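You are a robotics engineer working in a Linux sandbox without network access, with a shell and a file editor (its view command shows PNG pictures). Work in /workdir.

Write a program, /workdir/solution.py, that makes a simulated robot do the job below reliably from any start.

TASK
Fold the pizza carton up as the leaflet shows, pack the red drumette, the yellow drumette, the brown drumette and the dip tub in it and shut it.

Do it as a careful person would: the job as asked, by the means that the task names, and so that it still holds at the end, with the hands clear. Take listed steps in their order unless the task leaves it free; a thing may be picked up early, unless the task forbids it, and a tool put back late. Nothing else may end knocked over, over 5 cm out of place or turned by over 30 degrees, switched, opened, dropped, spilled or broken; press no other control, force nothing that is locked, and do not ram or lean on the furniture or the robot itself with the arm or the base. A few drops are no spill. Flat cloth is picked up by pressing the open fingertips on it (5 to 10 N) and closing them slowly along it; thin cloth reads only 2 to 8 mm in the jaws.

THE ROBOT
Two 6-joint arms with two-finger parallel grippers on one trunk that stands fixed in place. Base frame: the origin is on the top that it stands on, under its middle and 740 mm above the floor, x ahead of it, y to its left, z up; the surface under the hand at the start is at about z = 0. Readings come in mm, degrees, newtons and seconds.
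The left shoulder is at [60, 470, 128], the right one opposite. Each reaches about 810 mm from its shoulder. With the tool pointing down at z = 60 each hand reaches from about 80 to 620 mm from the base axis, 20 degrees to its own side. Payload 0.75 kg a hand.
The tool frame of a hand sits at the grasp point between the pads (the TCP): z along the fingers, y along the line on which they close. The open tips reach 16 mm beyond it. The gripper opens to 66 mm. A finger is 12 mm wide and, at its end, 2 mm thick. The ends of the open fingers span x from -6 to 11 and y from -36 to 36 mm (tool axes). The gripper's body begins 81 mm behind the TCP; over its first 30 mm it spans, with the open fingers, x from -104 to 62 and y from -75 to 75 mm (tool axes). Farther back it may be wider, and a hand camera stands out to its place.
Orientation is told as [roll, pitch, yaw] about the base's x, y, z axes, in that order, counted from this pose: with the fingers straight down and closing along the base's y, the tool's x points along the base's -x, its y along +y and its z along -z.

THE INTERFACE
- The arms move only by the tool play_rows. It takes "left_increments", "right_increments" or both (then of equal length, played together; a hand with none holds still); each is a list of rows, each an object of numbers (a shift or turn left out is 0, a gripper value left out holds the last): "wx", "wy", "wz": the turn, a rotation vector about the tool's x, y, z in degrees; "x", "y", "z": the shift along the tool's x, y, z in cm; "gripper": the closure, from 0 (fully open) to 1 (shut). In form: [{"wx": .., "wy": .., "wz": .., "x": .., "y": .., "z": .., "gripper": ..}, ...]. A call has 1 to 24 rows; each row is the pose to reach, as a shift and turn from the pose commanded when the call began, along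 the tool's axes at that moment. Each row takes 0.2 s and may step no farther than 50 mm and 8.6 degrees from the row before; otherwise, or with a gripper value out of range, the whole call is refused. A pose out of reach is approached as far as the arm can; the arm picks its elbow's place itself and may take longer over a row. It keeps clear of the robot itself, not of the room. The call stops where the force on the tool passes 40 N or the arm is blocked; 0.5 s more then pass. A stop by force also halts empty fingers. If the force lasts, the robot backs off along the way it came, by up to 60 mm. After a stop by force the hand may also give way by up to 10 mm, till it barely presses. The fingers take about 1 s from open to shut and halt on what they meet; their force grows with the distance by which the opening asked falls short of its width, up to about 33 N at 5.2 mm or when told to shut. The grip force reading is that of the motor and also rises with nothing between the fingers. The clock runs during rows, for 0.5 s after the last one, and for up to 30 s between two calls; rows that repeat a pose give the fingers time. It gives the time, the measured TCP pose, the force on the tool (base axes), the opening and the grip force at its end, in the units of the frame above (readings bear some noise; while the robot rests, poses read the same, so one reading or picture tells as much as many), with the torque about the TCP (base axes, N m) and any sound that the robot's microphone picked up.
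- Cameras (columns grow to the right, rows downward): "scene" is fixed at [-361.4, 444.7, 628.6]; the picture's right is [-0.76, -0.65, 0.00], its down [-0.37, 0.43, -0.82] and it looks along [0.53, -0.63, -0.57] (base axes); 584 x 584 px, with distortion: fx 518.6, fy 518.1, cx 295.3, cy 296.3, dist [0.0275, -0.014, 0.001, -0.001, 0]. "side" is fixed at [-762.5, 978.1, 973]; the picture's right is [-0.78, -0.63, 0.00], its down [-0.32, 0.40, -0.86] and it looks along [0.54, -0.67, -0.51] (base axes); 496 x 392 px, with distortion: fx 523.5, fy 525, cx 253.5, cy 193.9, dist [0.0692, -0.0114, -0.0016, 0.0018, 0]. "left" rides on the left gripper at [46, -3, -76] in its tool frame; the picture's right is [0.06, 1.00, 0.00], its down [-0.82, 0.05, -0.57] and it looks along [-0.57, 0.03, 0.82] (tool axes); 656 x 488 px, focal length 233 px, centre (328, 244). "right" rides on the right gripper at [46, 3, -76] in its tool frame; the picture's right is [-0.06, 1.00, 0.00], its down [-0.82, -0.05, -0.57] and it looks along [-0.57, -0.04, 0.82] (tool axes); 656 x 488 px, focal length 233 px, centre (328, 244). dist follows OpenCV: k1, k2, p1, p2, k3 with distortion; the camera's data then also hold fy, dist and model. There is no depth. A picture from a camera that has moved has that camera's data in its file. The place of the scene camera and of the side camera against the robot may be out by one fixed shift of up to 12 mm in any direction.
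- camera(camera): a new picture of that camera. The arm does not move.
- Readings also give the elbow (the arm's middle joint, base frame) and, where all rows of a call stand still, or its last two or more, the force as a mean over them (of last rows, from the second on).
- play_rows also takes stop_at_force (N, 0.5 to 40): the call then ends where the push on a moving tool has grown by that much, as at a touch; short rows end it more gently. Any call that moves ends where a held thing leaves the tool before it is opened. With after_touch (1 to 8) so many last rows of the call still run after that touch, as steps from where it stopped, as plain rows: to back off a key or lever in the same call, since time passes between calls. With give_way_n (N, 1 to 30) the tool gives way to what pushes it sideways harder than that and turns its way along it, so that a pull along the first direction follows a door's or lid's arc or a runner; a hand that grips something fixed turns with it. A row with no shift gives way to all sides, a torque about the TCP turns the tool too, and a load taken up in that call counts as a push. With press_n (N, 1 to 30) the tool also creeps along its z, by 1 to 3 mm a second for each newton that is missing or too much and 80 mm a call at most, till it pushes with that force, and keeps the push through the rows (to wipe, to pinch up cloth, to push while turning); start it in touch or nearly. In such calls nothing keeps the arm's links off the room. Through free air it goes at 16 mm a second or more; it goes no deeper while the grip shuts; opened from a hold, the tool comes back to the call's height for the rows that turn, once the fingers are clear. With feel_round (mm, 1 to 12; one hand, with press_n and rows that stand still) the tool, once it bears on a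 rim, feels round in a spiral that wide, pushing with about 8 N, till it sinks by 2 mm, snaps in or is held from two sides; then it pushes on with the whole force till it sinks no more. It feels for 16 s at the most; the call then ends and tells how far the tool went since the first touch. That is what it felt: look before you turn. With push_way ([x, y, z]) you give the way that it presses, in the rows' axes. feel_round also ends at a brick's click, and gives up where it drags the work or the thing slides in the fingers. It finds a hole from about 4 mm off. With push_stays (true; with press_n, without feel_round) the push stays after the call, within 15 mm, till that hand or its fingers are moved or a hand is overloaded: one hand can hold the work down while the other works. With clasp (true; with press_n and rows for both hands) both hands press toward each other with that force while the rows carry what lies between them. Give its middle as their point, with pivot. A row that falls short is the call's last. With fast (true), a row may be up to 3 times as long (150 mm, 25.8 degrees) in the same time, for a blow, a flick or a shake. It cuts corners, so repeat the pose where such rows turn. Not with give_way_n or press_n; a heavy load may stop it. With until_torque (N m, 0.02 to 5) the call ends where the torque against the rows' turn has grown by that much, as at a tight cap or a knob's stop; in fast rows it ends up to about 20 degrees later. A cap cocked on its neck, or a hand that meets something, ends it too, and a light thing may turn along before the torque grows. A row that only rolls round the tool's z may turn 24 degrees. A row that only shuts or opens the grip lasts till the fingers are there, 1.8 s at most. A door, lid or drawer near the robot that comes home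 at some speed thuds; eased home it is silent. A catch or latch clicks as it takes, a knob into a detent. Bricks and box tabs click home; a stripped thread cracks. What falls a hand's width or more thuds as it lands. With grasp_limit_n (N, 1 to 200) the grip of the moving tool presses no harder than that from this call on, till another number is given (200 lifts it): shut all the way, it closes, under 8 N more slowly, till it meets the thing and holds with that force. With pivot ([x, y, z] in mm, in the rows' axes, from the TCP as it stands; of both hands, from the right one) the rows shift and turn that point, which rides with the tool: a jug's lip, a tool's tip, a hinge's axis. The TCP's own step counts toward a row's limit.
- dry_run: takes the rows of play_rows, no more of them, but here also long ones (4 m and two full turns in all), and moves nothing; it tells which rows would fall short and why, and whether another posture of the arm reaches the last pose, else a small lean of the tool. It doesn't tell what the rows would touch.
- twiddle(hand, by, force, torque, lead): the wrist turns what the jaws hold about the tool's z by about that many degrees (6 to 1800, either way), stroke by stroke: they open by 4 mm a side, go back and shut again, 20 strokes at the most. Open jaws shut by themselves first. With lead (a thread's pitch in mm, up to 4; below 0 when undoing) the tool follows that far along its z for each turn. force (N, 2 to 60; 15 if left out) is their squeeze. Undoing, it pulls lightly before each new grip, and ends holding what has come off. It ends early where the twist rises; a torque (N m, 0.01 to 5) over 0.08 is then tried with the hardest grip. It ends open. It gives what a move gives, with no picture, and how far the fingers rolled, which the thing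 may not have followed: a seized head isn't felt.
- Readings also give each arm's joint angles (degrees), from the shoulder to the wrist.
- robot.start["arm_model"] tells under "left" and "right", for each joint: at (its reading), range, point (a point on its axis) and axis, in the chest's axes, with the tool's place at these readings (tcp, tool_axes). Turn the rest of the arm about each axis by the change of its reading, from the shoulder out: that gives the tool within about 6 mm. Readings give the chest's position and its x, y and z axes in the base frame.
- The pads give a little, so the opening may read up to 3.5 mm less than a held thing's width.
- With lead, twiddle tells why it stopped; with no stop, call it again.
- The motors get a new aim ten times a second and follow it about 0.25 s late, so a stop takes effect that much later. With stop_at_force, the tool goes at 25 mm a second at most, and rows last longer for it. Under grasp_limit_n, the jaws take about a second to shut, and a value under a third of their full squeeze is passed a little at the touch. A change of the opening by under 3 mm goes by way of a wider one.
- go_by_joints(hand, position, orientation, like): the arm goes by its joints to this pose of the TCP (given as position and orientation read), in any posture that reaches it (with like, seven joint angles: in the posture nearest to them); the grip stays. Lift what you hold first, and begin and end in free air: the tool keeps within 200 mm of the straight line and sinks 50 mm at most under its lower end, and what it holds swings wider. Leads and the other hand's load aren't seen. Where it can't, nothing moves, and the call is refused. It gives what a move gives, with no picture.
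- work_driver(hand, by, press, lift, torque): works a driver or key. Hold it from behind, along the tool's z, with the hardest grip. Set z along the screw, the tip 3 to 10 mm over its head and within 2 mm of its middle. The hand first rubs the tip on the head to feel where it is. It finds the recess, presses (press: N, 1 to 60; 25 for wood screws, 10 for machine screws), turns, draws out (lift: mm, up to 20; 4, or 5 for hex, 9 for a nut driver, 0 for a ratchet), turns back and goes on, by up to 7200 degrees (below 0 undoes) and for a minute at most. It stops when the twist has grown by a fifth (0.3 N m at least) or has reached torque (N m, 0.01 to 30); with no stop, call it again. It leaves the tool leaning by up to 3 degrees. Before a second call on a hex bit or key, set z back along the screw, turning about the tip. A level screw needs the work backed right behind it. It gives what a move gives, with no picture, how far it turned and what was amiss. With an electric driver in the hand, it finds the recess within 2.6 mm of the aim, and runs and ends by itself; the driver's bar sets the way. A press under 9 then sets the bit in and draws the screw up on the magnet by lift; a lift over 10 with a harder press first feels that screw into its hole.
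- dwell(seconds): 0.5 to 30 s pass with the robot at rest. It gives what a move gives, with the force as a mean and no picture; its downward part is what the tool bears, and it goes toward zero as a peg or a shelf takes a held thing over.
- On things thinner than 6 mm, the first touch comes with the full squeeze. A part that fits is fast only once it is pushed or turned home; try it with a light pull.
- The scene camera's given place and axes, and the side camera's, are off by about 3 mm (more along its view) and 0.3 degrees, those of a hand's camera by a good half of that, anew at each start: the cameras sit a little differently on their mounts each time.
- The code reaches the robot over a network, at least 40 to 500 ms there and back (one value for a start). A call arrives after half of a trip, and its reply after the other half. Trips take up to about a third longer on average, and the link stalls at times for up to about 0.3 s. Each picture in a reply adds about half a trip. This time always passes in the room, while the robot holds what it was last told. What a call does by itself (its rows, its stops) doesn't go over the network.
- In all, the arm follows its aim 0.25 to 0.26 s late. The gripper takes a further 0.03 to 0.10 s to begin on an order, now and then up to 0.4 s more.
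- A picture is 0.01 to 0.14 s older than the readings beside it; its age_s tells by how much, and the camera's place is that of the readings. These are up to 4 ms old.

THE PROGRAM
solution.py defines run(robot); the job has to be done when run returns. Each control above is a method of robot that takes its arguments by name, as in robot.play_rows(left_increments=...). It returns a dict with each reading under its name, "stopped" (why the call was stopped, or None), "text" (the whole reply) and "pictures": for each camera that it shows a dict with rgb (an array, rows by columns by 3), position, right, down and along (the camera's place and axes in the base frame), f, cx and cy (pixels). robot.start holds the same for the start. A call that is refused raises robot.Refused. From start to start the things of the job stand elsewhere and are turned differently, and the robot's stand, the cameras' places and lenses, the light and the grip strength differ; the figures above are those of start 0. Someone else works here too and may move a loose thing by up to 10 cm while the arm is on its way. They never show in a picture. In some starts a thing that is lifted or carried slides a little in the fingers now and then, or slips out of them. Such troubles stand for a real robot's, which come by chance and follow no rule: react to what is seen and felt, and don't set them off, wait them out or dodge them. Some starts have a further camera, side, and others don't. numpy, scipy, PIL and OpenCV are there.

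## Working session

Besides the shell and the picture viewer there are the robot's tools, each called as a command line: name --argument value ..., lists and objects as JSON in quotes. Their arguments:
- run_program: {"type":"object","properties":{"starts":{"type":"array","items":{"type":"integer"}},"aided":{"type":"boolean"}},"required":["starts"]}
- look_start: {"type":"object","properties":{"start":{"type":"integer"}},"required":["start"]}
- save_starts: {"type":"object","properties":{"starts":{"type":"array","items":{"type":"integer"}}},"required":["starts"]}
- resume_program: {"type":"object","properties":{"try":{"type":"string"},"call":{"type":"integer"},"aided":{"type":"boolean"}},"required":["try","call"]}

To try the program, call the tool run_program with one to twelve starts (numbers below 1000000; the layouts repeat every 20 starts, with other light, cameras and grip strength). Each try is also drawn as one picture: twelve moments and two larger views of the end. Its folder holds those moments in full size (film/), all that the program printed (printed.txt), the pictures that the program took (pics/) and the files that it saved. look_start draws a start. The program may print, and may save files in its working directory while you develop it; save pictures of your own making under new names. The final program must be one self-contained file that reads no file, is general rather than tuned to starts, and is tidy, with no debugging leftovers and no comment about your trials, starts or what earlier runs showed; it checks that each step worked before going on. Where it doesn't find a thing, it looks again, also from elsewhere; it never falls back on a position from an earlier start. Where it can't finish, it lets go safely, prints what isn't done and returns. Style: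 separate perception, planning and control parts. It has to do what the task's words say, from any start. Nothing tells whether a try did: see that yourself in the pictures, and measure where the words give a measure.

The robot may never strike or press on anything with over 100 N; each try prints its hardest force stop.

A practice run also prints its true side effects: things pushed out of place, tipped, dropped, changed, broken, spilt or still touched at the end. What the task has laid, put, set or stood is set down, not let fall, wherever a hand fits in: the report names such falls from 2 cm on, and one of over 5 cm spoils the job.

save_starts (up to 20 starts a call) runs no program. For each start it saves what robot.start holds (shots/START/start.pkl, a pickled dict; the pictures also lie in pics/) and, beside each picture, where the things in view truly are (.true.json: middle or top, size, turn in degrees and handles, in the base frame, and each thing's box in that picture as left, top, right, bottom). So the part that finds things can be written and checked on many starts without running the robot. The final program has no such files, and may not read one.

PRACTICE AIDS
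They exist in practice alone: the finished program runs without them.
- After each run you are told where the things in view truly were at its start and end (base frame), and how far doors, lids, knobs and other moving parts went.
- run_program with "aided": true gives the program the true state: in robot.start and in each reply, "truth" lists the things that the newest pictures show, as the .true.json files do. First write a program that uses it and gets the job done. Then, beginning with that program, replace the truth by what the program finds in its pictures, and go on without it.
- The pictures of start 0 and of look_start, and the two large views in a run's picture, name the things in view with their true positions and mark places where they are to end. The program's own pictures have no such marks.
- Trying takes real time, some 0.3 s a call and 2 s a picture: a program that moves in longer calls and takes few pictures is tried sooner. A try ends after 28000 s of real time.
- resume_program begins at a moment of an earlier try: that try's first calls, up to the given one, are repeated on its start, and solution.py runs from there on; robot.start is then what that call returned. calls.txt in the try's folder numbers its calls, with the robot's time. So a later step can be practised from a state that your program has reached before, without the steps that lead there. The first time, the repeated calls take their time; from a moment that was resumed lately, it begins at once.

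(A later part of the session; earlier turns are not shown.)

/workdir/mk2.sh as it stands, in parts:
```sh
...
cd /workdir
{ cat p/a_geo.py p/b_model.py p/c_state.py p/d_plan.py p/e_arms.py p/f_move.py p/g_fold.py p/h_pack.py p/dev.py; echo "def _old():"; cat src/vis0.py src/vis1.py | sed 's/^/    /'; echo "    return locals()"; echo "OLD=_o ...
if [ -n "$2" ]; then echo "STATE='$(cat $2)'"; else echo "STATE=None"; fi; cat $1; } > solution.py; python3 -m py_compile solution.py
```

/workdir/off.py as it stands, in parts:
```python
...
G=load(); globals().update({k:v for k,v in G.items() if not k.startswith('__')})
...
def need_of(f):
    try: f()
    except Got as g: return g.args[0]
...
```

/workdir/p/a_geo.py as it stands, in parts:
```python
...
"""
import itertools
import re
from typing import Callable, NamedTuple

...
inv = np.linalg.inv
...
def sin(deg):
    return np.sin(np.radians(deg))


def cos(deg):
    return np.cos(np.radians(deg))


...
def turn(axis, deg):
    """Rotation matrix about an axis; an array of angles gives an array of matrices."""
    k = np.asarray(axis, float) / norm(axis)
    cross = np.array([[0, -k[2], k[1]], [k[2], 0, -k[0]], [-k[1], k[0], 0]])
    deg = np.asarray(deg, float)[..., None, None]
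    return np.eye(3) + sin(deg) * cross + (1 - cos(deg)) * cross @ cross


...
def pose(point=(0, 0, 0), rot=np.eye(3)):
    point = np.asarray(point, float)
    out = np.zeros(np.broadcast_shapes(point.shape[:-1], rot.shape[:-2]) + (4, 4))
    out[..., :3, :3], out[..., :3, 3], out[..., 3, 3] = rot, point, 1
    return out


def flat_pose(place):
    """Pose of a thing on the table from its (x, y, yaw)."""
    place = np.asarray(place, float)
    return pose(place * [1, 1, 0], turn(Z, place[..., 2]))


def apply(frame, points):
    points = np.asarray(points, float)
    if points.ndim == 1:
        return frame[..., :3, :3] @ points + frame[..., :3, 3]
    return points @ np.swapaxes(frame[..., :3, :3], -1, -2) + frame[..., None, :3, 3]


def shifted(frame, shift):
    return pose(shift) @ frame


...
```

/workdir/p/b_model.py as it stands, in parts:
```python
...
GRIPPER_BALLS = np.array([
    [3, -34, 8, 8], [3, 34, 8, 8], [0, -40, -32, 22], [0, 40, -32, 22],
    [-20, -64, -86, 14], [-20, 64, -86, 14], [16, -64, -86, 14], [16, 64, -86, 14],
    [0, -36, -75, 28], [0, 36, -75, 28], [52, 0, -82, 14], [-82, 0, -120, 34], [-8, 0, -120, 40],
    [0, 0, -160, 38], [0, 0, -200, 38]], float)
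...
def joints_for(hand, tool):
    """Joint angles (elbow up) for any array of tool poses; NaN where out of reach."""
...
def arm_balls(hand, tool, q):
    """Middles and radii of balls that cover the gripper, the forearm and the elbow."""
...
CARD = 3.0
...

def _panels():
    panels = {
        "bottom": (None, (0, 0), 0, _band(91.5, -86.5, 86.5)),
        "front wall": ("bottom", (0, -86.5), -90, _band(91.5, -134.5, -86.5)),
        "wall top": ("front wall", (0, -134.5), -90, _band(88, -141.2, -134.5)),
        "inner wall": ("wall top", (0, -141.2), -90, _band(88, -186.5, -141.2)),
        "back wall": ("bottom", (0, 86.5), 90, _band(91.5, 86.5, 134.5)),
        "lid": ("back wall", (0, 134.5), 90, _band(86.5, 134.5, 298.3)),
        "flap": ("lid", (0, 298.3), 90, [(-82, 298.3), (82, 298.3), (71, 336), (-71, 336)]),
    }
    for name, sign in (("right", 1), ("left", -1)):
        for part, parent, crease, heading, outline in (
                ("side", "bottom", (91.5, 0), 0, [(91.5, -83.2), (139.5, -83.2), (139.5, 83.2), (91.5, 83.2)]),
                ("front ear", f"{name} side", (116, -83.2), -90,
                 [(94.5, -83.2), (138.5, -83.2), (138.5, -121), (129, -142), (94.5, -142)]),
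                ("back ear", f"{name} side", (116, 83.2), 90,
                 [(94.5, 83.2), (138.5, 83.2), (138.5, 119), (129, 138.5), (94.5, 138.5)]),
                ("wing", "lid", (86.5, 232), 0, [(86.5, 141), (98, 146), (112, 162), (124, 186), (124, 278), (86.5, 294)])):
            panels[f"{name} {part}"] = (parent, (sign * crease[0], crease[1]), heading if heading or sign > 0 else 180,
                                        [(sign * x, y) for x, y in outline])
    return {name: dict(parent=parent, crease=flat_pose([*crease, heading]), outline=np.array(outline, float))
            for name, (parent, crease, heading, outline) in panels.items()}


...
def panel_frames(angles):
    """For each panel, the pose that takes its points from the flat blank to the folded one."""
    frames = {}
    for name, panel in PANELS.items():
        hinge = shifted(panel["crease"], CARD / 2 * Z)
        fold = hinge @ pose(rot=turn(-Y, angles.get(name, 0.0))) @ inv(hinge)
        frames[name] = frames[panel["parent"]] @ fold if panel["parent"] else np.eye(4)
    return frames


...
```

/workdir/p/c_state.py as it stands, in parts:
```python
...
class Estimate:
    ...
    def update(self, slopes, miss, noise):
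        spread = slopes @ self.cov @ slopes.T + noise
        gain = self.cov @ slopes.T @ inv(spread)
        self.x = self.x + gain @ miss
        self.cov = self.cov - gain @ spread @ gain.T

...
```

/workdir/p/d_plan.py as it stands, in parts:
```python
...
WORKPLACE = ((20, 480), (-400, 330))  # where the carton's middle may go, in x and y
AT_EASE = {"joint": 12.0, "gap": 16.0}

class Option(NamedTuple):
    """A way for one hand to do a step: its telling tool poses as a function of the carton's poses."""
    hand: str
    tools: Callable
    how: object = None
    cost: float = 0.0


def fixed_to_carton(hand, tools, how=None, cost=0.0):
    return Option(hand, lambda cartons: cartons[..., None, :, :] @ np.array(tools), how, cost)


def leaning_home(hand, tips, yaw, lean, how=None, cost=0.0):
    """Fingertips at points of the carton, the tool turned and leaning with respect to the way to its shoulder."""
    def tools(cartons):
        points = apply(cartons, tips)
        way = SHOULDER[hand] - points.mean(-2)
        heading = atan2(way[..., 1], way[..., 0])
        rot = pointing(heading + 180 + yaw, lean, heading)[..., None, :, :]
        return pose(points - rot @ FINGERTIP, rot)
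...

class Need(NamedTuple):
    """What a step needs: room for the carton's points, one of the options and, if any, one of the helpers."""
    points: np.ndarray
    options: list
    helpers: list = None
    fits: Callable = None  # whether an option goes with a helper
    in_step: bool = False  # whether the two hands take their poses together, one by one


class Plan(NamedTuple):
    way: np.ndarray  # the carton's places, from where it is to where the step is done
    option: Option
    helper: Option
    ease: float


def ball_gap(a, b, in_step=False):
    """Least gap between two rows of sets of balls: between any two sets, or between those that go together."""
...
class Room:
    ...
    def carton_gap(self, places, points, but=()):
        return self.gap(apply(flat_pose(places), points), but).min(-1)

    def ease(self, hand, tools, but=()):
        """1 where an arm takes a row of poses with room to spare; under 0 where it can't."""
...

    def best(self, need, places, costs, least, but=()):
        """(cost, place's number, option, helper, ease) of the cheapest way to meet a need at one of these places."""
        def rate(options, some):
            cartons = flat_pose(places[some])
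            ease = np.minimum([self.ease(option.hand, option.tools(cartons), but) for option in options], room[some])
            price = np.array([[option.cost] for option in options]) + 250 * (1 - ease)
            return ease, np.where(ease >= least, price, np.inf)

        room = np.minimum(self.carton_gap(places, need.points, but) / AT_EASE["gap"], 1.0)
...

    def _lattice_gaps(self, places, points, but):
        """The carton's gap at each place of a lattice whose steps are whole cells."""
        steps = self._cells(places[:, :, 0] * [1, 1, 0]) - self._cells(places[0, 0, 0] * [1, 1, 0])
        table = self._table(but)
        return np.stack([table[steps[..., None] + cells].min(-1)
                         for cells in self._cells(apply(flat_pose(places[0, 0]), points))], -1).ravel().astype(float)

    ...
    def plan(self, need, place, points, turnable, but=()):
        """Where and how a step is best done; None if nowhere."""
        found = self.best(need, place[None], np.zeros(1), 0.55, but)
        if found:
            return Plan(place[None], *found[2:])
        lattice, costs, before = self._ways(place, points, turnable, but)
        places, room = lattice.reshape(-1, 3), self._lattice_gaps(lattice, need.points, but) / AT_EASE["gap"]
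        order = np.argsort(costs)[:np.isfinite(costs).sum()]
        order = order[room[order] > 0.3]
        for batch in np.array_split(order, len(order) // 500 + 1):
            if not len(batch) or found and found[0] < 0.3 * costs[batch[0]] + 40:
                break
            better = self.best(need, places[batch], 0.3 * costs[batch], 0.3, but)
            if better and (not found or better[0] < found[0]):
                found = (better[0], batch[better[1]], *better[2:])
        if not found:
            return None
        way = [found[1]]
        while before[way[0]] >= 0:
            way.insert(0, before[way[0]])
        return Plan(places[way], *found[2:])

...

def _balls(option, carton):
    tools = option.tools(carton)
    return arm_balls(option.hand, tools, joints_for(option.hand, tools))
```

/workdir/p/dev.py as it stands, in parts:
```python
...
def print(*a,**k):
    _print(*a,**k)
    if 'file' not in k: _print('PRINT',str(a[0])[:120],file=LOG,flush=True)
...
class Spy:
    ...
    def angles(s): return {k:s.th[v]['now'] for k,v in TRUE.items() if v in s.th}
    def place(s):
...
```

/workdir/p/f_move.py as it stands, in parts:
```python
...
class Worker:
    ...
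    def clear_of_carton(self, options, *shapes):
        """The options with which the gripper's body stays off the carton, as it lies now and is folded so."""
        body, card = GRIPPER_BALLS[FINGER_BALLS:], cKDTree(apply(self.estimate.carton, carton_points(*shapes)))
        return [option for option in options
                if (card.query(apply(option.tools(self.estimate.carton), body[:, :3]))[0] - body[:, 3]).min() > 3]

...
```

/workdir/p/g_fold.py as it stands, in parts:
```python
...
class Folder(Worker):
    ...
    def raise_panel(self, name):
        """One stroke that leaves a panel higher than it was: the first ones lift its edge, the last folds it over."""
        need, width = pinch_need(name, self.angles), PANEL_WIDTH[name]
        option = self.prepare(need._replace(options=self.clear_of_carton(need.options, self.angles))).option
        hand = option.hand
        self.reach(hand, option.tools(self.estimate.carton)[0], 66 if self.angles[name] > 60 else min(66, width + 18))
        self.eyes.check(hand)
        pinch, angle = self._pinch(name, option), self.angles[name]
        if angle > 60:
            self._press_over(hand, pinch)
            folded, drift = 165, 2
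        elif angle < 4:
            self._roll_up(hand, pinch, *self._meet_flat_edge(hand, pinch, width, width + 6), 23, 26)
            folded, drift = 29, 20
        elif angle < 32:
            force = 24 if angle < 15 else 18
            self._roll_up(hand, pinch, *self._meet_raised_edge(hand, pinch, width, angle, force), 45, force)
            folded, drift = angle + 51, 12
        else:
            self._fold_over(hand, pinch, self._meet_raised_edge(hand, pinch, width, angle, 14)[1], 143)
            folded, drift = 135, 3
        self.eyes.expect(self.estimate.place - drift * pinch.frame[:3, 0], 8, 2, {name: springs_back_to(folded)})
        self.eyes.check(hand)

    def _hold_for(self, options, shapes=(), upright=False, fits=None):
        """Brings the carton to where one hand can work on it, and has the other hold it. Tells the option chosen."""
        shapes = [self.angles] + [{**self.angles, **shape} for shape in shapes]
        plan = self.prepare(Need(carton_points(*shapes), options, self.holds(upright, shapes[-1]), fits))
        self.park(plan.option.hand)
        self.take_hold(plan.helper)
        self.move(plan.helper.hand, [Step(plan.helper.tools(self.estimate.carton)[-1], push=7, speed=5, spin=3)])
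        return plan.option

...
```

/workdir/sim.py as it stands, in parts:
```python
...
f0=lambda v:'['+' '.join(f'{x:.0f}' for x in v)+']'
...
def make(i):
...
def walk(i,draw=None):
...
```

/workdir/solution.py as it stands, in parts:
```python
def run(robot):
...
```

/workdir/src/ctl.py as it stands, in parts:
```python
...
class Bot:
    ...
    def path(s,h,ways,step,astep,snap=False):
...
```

```bash
cd /workdir && cat > tmp/t2.py <<'EOF'
import sys; sys.path.insert(0,'.')
from sim import *
w=make(3); w.estimate.x[24:]=[225,-179,139]; w.angles.update({'left side':70,'right side':70,'left front ear':72,'right front ear':72})
need=need_of(w.lift_front); print(len(need.options),len(need.helpers))
P=np.array([(x,y,a) for x in range(40,341,20) for y in range(-330,151,20) for a in range(0,360,10)],float)
ok=w.room.carton_gap(P,need.points)>6; P=P[ok]; C=flat_pose(P); print(len(P))
for o in need.options:
    e=w.room.ease(o.hand,o.tools(C)); print(o.hand,o.how,(e>.3).sum(),end=' ')
    if (e>.3).any():
        b=[]
        for n in np.nonzero(e>.3)[0][:20]:
            hs=[h for h in need.helpers if h.hand!=o.hand and w.room.ease(h.hand,h.tools(C[n:n+1]))[0]>.3]
            b.append((max([ball_gap(G['_balls'](o,C[n]),G['_balls'](h,C[n])) for h in hs] or [-99]),f0(P[n])))
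        print(max(b),end='')
    print()
import cProfile,pstats
cProfile.run('walk(3)','tmp/prof'); pstats.Stats('tmp/prof').sort_stats('tottime').print_stats(9)
EOF
python3 tmp/t2.py | cut -c1-150 | grep -v '^$'; grep -n "def lift_front" -A8 p_old1/g_fold.py | head -3; grep -h "plan" runs/06[0-6]*/log.txt | head
```

```text
12 92
901
left (1, 0) 0 
left (1, -18) 0 
left (1, 18) 0 
left (-1, 0) 0 
left (-1, -18) 0 
left (-1, 18) 0 
right (1, 0) 342 (np.float64(-30.074264586542647), '[40 -210 100]')
right (1, -18) 343 (np.float64(-24.43620520822455), '[40 -110 30]')
right (1, 18) 339 (np.float64(-27.529708145879063), '[40 -210 100]')
right (-1, 0) 135 (np.float64(-7.905785308871913), '[80 -210 110]')
right (-1, -18) 129 (np.float64(-2.6445142505228105), '[80 -210 110]')
right (-1, 18) 128 (np.float64(-20.83173561602908), '[80 -210 110]')
3 47s legs 8 RS[145 -208 179] RFE[225 -209 179] **lift NONE roll[225 -179 139] RBE[225 -119 139] LW[240 -119 159] RW[254 -101 159] flap[300 -119 174] 
Tue Dec 22 02:28:31 2026    tmp/prof
         10084596 function calls (10084366 primitive calls) in 51.064 seconds
   Ordered by: internal time
   List reduced from 444 to 9 due to restriction <9>
   ncalls  tottime  percall  cumtime  percall filename:lineno(function)
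       18    6.679    0.371    7.047    0.392 parts:517(_lattice_gaps)
   169340    5.729    0.000   11.779    0.000 parts:43(turn)
       11    2.761    0.251    2.799    0.254 parts:348(gap)
     6700    2.513    0.000   17.968    0.003 parts:236(panel_frames)
   233742    1.886    0.000    4.616    0.000 parts:59(pose)
     7260    1.662    0.000    4.363    0.001 parts:136(joints_for)
   102980    1.322    0.000    1.322    0.000 {method 'reduce' of 'numpy.ufunc' objects}
208:    def lift_front(self):
209-        """One hand holds the carton and tips it for a moment, so that the other gets a finger under the front."""
210-        options = [fixed_to_carton(hand, np.array(self._front_lift(flip, along))[[0, 1, 2, 6, 11, 15, 18]], (flip, along))
plan stay right (1, -1) [97 0 25] 0.72
plan [123 -227 61] right (1, -18) [97 55 25] 1.00
plan [124 -228 62] right (1, -18) [97 55 25] 1.00
plan stay right (1, -18) [97 55 25] 0.80
plan [198 -204 70] right (1, -1) [98 55 25] 1.00
plan stay right (1, -1) [98 55 25] 1.00
plan [216 -183 61] right (1, -1) [97 55 25] 1.00
plan stay right (1, -1) [97 55 25] 1.00
plan none 
plan [173 -228 42] right (1, -18) [97 55 25] 0.61
```

```bash
cd /workdir && python3 - <<'EOF'
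s=open('p/b_model.py').read()
s=s.replace('''    return {name: dict(parent=parent, crease=flat_pose([*crease, heading]), outline=np.array(outline, float))
            for name, (parent, crease, heading, outline) in panels.items()}
''','''    return {name: dict(parent=parent, crease=flat_pose([*crease, heading]), twist=_twist([*crease, heading]),
                       outline=np.array(outline, float)) for name, (parent, crease, heading, outline) in panels.items()}
''').replace('''def _panels():''','''def _twist(crease):
    """Generator of the turn about a crease."""
    hinge = shifted(flat_pose(crease), CARD / 2 * Z)
    return hinge @ np.array([[0, 0, -1, 0], [0, 0, 0, 0], [1, 0, 0, 0], [0, 0, 0, 0]]) @ inv(hinge)


def _panels():''').replace('''        hinge = shifted(panel["crease"], CARD / 2 * Z)
        fold = hinge @ pose(rot=turn(-Y, angles.get(name, 0.0))) @ inv(hinge)
        frames[name] = frames[panel["parent"]] @ fold if panel["parent"] else np.eye(4)
''','''        angle, twist = math.radians(angles.get(name, 0.0)), panel["twist"]
        frames[name] = frames.get(panel["parent"], np.eye(4))
        if angle:
            frames[name] = frames[name] + frames[name] @ (math.sin(angle) * twist + (1 - math.cos(angle)) * twist @ twist)
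''')
open('p/b_model.py','w').write(s)
s=open('p/a_geo.py').read().replace("import re\n","import math\nimport re\n"); open('p/a_geo.py','w').write(s)
s=open('p/d_plan.py').read()
s=s.replace('''    cost: float = 0.0


def fixed_to_carton(hand, tools, how=None, cost=0.0):
    return Option(hand, lambda cartons: cartons[..., None, :, :] @ np.array(tools), how, cost)
''','''    cost: float = 0.0
    gripper: np.ndarray = None  # the balls' middles in the carton's frame, if they are fixed in it


def fixed_to_carton(hand, tools, how=None, cost=0.0):
    tools = np.array(tools)
    return Option(hand, lambda cartons: cartons[..., None, :, :] @ tools, how, cost, apply(tools, GRIPPER_BALLS[:, :3]))
''')
a=s.index('class Need('); b=s.index('class Plan(')
s=s[:a]+'''class Need:
    """What a step needs: room for the carton's points, one of the options and, if there are helpers, one that fits
    with it. If they are in step, the two hands take their poses together, one by one."""

    def __init__(self, points, options, helpers=None, fits=lambda option, helper: True, in_step=False):
        def crowding(option, helper):
            if option.hand == helper.hand or not fits(option, helper):
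                return np.inf
            if option.gripper is None or helper.gripper is None:
                return 0.0
            radii = GRIPPER_BALLS[:, 3]
            return self.price(ball_gap((option.gripper, radii), (helper.gripper, radii), in_step) / AT_EASE["apart"])

        self.points, self.options, self.helpers, self.in_step = points, options, helpers, in_step
        self.crowding = np.array([[crowding(option, helper) for helper in helpers or []] for option in options])

    @staticmethod
    def price(ease):
        return np.where(ease >= LEAST_EASE, 250 * (1 - np.minimum(ease, 1)), np.inf)


'''+s[b:]
s=s.replace('AT_EASE = {"joint": 12.0, "gap": 16.0}','AT_EASE = {"joint": 12.0, "gap": 16.0, "apart": 28.0}\nLEAST_EASE = 0.3')
a=s.index('    def best('); b=s.index('    def _lattice_gaps(')
s=s[:a]+'''    def best(self, need, places, costs, but=()):
        """(cost, place's number, option, helper, ease) of the cheapest way to meet a need at one of these places."""
        def rate(options, some):
            cartons = flat_pose(places[some])
            ease = np.minimum([self.ease(option.hand, option.tools(cartons), but) for option in options], room[some])
            return ease, np.array([[option.cost] for option in options]) + need.price(ease)

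        room = self.carton_gap(places, need.points, but) / AT_EASE["gap"]
        usable = np.nonzero(room >= LEAST_EASE)[0]
        if not len(usable) or not need.options or need.helpers == []:
            return None
        ease, price = rate(need.options, usable)
        able = np.isfinite(price).any(0)
        usable, ease, price = usable[able], ease[:, able], price[:, able] + costs[usable[able]]
        if not len(usable):
            return None
        if not need.helpers:
            i, n = np.unravel_index(price.argmin(), price.shape)
            return price[i, n], usable[n], need.options[i], None, ease[i, n]
        helper_ease, helper_price = rate(need.helpers, usable)
        prices = price[:, None] + helper_price + need.crowding[..., None]
        found = (np.inf,)
        for n in np.argsort(prices.min((0, 1))):
            pairs = sorted(np.argwhere(prices[..., n] < found[0]), key=lambda pair: prices[pair[0], pair[1], n])
            balls = functools.cache(functools.partial(_balls, flat_pose(places[usable[n]])))
            for i, j in pairs[:40]:
                if prices[i, j, n] < found[0]:
                    option, helper = need.options[i], need.helpers[j]
                    apart = ball_gap(balls(*option[:2]), balls(*helper[:2]), need.in_step) / AT_EASE["apart"]
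                    total = price[i, n] + helper_price[j, n] + need.price(apart)
                    if total < found[0]:
                        found = total, usable[n], option, helper, min(ease[i, n], helper_ease[j, n], apart)
        return found if found[0] < np.inf else None

'''+s[b:]
s=s.replace('''def _balls(option, carton):
    tools = option.tools(carton)
    return arm_balls(option.hand, tools, joints_for(option.hand, tools))''','''def _balls(carton, hand, tools):
    return arm_balls(hand, tools(carton), joints_for(hand, tools(carton)))''')
s=s.replace('''        found = self.best(need, place[None], np.zeros(1), 0.55, but)
        if found:
''','''        found = self.best(need, place[None], np.zeros(1), but)
        if found and found[-1] > 0.55:
''').replace("0.3 * costs[batch], 0.3, but)","0.3 * costs[batch], but)").replace("order[room[order] > 0.3]","order[room[order] >= LEAST_EASE]\n        found = None")
open('p/d_plan.py','w').write(s)
s=open('p/a_geo.py').read().replace("import itertools\n","import functools\nimport itertools\n"); open('p/a_geo.py','w').write(s)
s=open('p/g_fold.py').read()
s=s.replace("need._replace(options=self.clear_of_carton(need.options, self.angles))","Need(need.points, self.clear_of_carton(need.options, self.angles))").replace("upright=False, fits=None):","upright=False, fits=lambda option, hold: True):")
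open('p/g_fold.py','w').write(s)
EOF
export OMP_NUM_THREADS=1 OPENBLAS_NUM_THREADS=1; (timeout 560 python3 sim.py 0 1 2 3 4 5 6 7 8 9 > tmp/s0.txt 2>&1 & timeout 560 python3 sim.py 10 11 12 13 14 15 16 17 18 19 > tmp/s1.txt 2>&1; wait); cat tmp/s0.txt tmp/s1.txt
```

```text
0 26s legs 7 RS[177 -183 175] RFE[212 -171 165] **lift NONE roll[227 -171 145] RBE[227 -81 145] RW[202 -53 145] flap. flap[257 -126 180]
1 17s legs 9 RS[143 -210 178] RFE[193 -181 158] **lift NONE roll[193 -181 133] RBE[178 -106 138] LW[223 -76 143] RW[199 -47 153] RW[201 -56 153] flap[227 -69 183] back[225 -55 183]
2 15s legs 8 RS[151 -205 178] RFE[186 -176 158] **lift NONE roll[186 -176 133] RBE[171 -161 148] LW[216 -71 148] RW[174 -45 163] flap[221 -59 183] back[204 -45 183]
3 15s legs 8 RS[145 -208 179] RFE[225 -209 179] **lift NONE roll[240 -179 144] RBE[270 -119 144] LW[300 -119 154] flap[330 -119 164] flap[336 -115 164] back[327 -107 164]
4 11s legs 5 RS[123 -193 151] **lift NONE RBE[154 -165 151] LW[229 -90 151] flap[229 -60 136] back[260 -73 176]
5 12s legs 8 LS[79 -170 145] RS[110 -180 145] **lift NONE RBE[154 -125 145] LW[199 -80 155] RW[170 -74 160] flap. flap[276 -151 180] flap[276 -146 180]
6 32s legs 23 LS[9 -179 164] RS. **RS NOLEG RS[-25 -199 -1] (RS 0.50) (RS 0.50) **RS NOLEG RS[-42 -199 -1] **LFE NONE RFE[30 -199 19] **lift NONE roll[30 -64 34] LBE[135 -49 79] RBE. RBE[105 -184 39] **LW NONE **LW NONE LW. LW. LW. LW. LW[175 -29 114] LW[200 -18 114] LW[199 -15 119] **RW NONE **RW NONE RW. RW[394 304 184] flap[411 305 169] back. back[359 63 319] (back 0.35) shut. shut[194 -12 289]
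7 17s legs 9 RS[145 -212 176] RFE[180 -184 156] **lift NONE roll[180 -184 131] RBE[180 -109 141] LW[225 -79 146] RW[214 -52 146] flap[270 -79 176] flap[271 -74 176] back[273 -80 176]
8 27s legs 17 LS[146 -240 177] RS[156 -223 172] LFE[86 -228 172] RFE[161 -258 157] **lift NONE roll[191 -183 122] RBE[161 -168 152] LW[221 -183 87] LW[222 -178 87] LW[222 -166 92] **RW NONE **RW NONE RW[193 -256 82] (RW 0.31) RW[206 -271 82] **flap NONE **flap NONE **flap NONE back. back. back. back. back[339 126 -3] shut[354 96 -3]
9 21s legs 10 RS[114 -208 182] **lift NONE roll[119 -162 197] LW[194 -132 102] LW[185 -119 102] RW. RW. RW[311 167 112] flap[367 171 102] back. shut[290 120 7]
10 26s legs 7 LS[72 -170 150] RS[132 -168 150] **lift NONE LW[222 -80 150] RW[195 -70 155] flap. flap[269 -136 180] flap[269 -131 180]
11 16s legs 10 RS[128 -215 162] RFE[176 -241 162] **lift NONE roll[161 -226 152] RBE[161 -166 152] LW[251 -166 172] LW[232 -148 172] LW[238 -145 172] RW[23 -219 262] back. back[151 -150 207]
12 12s legs 7 LS[93 -198 160] RS[120 -186 150] **lift NONE RBE[150 -159 150] LW[225 -84 150] RW[198 -59 155] flap[257 -95 180] flap[257 -90 180]
13 20s legs 14 LS[61 -208 183] RS[131 -210 178] RS[136 -211 178] LFE[121 -211 178] RFE[106 -166 128] **lift NONE roll[151 -166 123] RBE[151 -151 123] LW[181 -151 98] LW[175 -107 103] **RW NONE **RW NONE RW[181 -254 83] RW[179 -254 83] flap. flap[149 -31 183] (flap 0.38) (flap 0.38) (flap 0.38) back[162 -32 188] (back 0.49)
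14 13s legs 11 LS[33 -224 206] RS. RS[92 -164 221] RS[107 -166 221] RFE[148 -186 206] **lift NONE roll[148 -186 216] RBE[148 -141 221] LW[118 -171 236] RW[102 -195 231] flap[119 -160 226] back[147 -144 206]
15 16s legs 14 LS[90 -146 179] RS. RS. **RS NOLEG RS[85 -175 14] LFE[66 -154 29] **lift NONE roll[66 -64 29] LBE[156 -64 69] LW. LW[186 -4 119] LW[191 -1 119] RW[177 69 164] (RW 0.44) RW[182 33 159] flap[209 8 154] back[228 3 134] (back 0.49)
16 12s legs 6 RS[138 -189 190] **lift NONE roll[172 -168 205] LW[187 -123 190] LW[174 -131 190] RW[184 -57 190] back[209 -50 190]
17 15s legs 10 RS[139 -204 181] **lift NONE roll[159 -158 201] LW[159 -128 191] LW[170 -132 191] LW[146 -121 196] RW. RW[156 -63 171] flap. flap[235 -130 186] flap[233 -125 186]
18 19s legs 16 LS[14 -198 175] RS. **RS NOLEG RS[9 -195 -5] **RS NOLEG RS[4 -193 -5] LFE[49 -117 25] **lift NONE roll[49 -72 25] LBE. LBE[214 -12 80] LW[214 -12 125] RW. RW[366 28 85] RW[364 23 85] flap[407 -6 75] back[299 28 65] (back 0.49) shut. shut[374 13 105]
19 18s legs 13 RS[123 -217 170] RS[128 -221 170] LFE[143 -208 180] **lift NONE roll[143 -178 120] LBE[143 -133 120] RBE[158 -118 145] LW. LW[170 -116 100] RW[152 -40 175] (RW 0.44) RW[142 -56 170] **flap NONE **flap NONE flap. flap[176 -45 185] (flap 0.38) back[190 -33 180]
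```

```bash
cd /workdir && cat > tmp/t2.py <<'EOF'
import sys; sys.path.insert(0,'.')
from sim import *
w=make(3); w.estimate.x[24:]=[225,-179,139]; w.angles.update({'left side':70,'right side':70,'left front ear':72,'right front ear':72})
need=need_of(w.lift_front); R=GRIPPER_BALLS[:,3]
for o in need.options[6:]:
    b=sorted([(ball_gap((o.gripper,R),(h.gripper,R)),h.how,f0(h.gripper[1][[0,1]].mean(0)),f0(h.gripper[1][-1])) for h in need.helpers if h.hand=='left'])[::-1]
    print(o.how,[(round(x[0]),)+x[1:] for x in b[:4]])
print([f0(g[:2].mean(0))+f0(g[-1]) for g in need.options[6].gripper])
print(sorted({(h.how[:1],f0(h.gripper[1][[0,1]].mean(0)),f0(h.gripper[1][-1]),f0(h.gripper[1][11])) for h in need.helpers if h.how[0]=='r'}))
EOF
python3 tmp/t2.py
```

```text
(1, 0) [(-8, 'left side', '[-98 5 31]', '[-130 141 185]'), (-8, 'left side', '[-98 -48 32]', '[-138 -122 222]'), (-10, 'left side', '[-98 -5 31]', '[-131 -136 188]'), (-10, 'left side', '[-98 48 32]', '[-138 122 222]')]
(1, -18) [(-14, 'left side', '[-98 48 32]', '[-138 122 222]'), (-17, 'right side', '[98 48 32]', '[138 122 222]'), (-18, 'left side', '[-98 5 31]', '[-130 141 185]'), (-19, 'left side', '[-98 48 32]', '[-139 116 224]')]
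(1, 18) [(6, 'left side', '[-98 5 31]', '[-130 141 185]'), (5, 'left side', '[-98 48 32]', '[-138 122 222]'), (5, 'left side', '[-98 48 32]', '[-139 116 224]'), (4, 'left side', '[-98 5 31]', '[-131 136 188]')]
(-1, 0) [(-8, 'right side', '[98 5 31]', '[130 141 185]'), (-8, 'right side', '[98 -48 32]', '[138 -122 222]'), (-10, 'right side', '[98 -5 31]', '[131 -136 188]'), (-10, 'right side', '[98 48 32]', '[138 122 222]')]
(-1, -18) [(6, 'right side', '[98 5 31]', '[130 141 185]'), (5, 'right side', '[98 48 32]', '[138 122 222]'), (5, 'right side', '[98 48 32]', '[139 116 224]'), (4, 'right side', '[98 5 31]', '[131 136 188]')]
(-1, 18) [(-14, 'right side', '[98 48 32]', '[138 122 222]'), (-17, 'left side', '[-98 48 32]', '[-138 122 222]'), (-18, 'right side', '[98 5 31]', '[130 141 185]'), (-19, 'right side', '[98 48 32]', '[139 116 224]')]
['[0 -183 78][3 -312 242]', '[0 -183 28][3 -312 192]', '[0 -156 28][3 -284 192]', '[0 -130 88][3 -258 252]', '[-0 -49 98][3 -58 306]', '[-0 -13 55][3 23 260]', '[0 -129 95][3 -240 271]']
[('r', '[98 -3 32]', '[138 -77 222]', '[117 -126 121]'), ('r', '[98 -3 32]', '[139 -71 224]', '[129 34 178]'), ('r', '[98 -40 31]', '[131 91 188]', '[129 -23 180]'), ('r', '[98 -42 32]', '[138 32 222]', '[117 81 121]'), ('r', '[98 -42 32]', '[139 26 224]', '[129 -79 178]'), ('r', '[98 -45 32]', '[141 -42 236]', '[125 40 158]'), ('r', '[98 -45 32]', '[141 -48 236]', '[125 -130 158]'), ('r', '[98 -48 32]', '[138 -122 222]', '[117 -171 121]'), ('r', '[98 -48 32]', '[139 -116 224]', '[129 -11 178]'), ('r', '[98 -5 31]', '[131 -136 188]', '[129 -22 180]'), ('r', '[98 0 32]', '[141 -3 236]', '[125 -85 158]'), ('r', '[98 0 32]', '[141 3 236]', '[125 85 158]'), ('r', '[98 3 32]', '[138 77 222]', '[117 126 121]'), ('r', '[98 3 32]', '[139 71 224]', '[129 -34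 178]'), ('r', '[98 40 31]', '[131 -91 188]', '[129 23 180]'), ('r', '[98 42 32]', '[138 -32 222]', '[117 -81 121]'), ('r', '[98 42 32]', '[139 -26 224]', '[129 79 178]'), ('r', '[98 45 32]', '[141 42 236]', '[125 -40 158]'), ('r', '[98 45 32]', '[141 48 236]', '[125 130 158]'), ('r', '[98 48 32]', '[138 122 222]', '[117 171 121]'), ('r', '[98 48 32]', '[139 116 224]', '[129 11 178]'), ('r', '[98 5 31]', '[130 141 185]', '[107 152 73]'), ('r', '[98 5 31]', '[131 136 188]', '[129 22 180]')]
```

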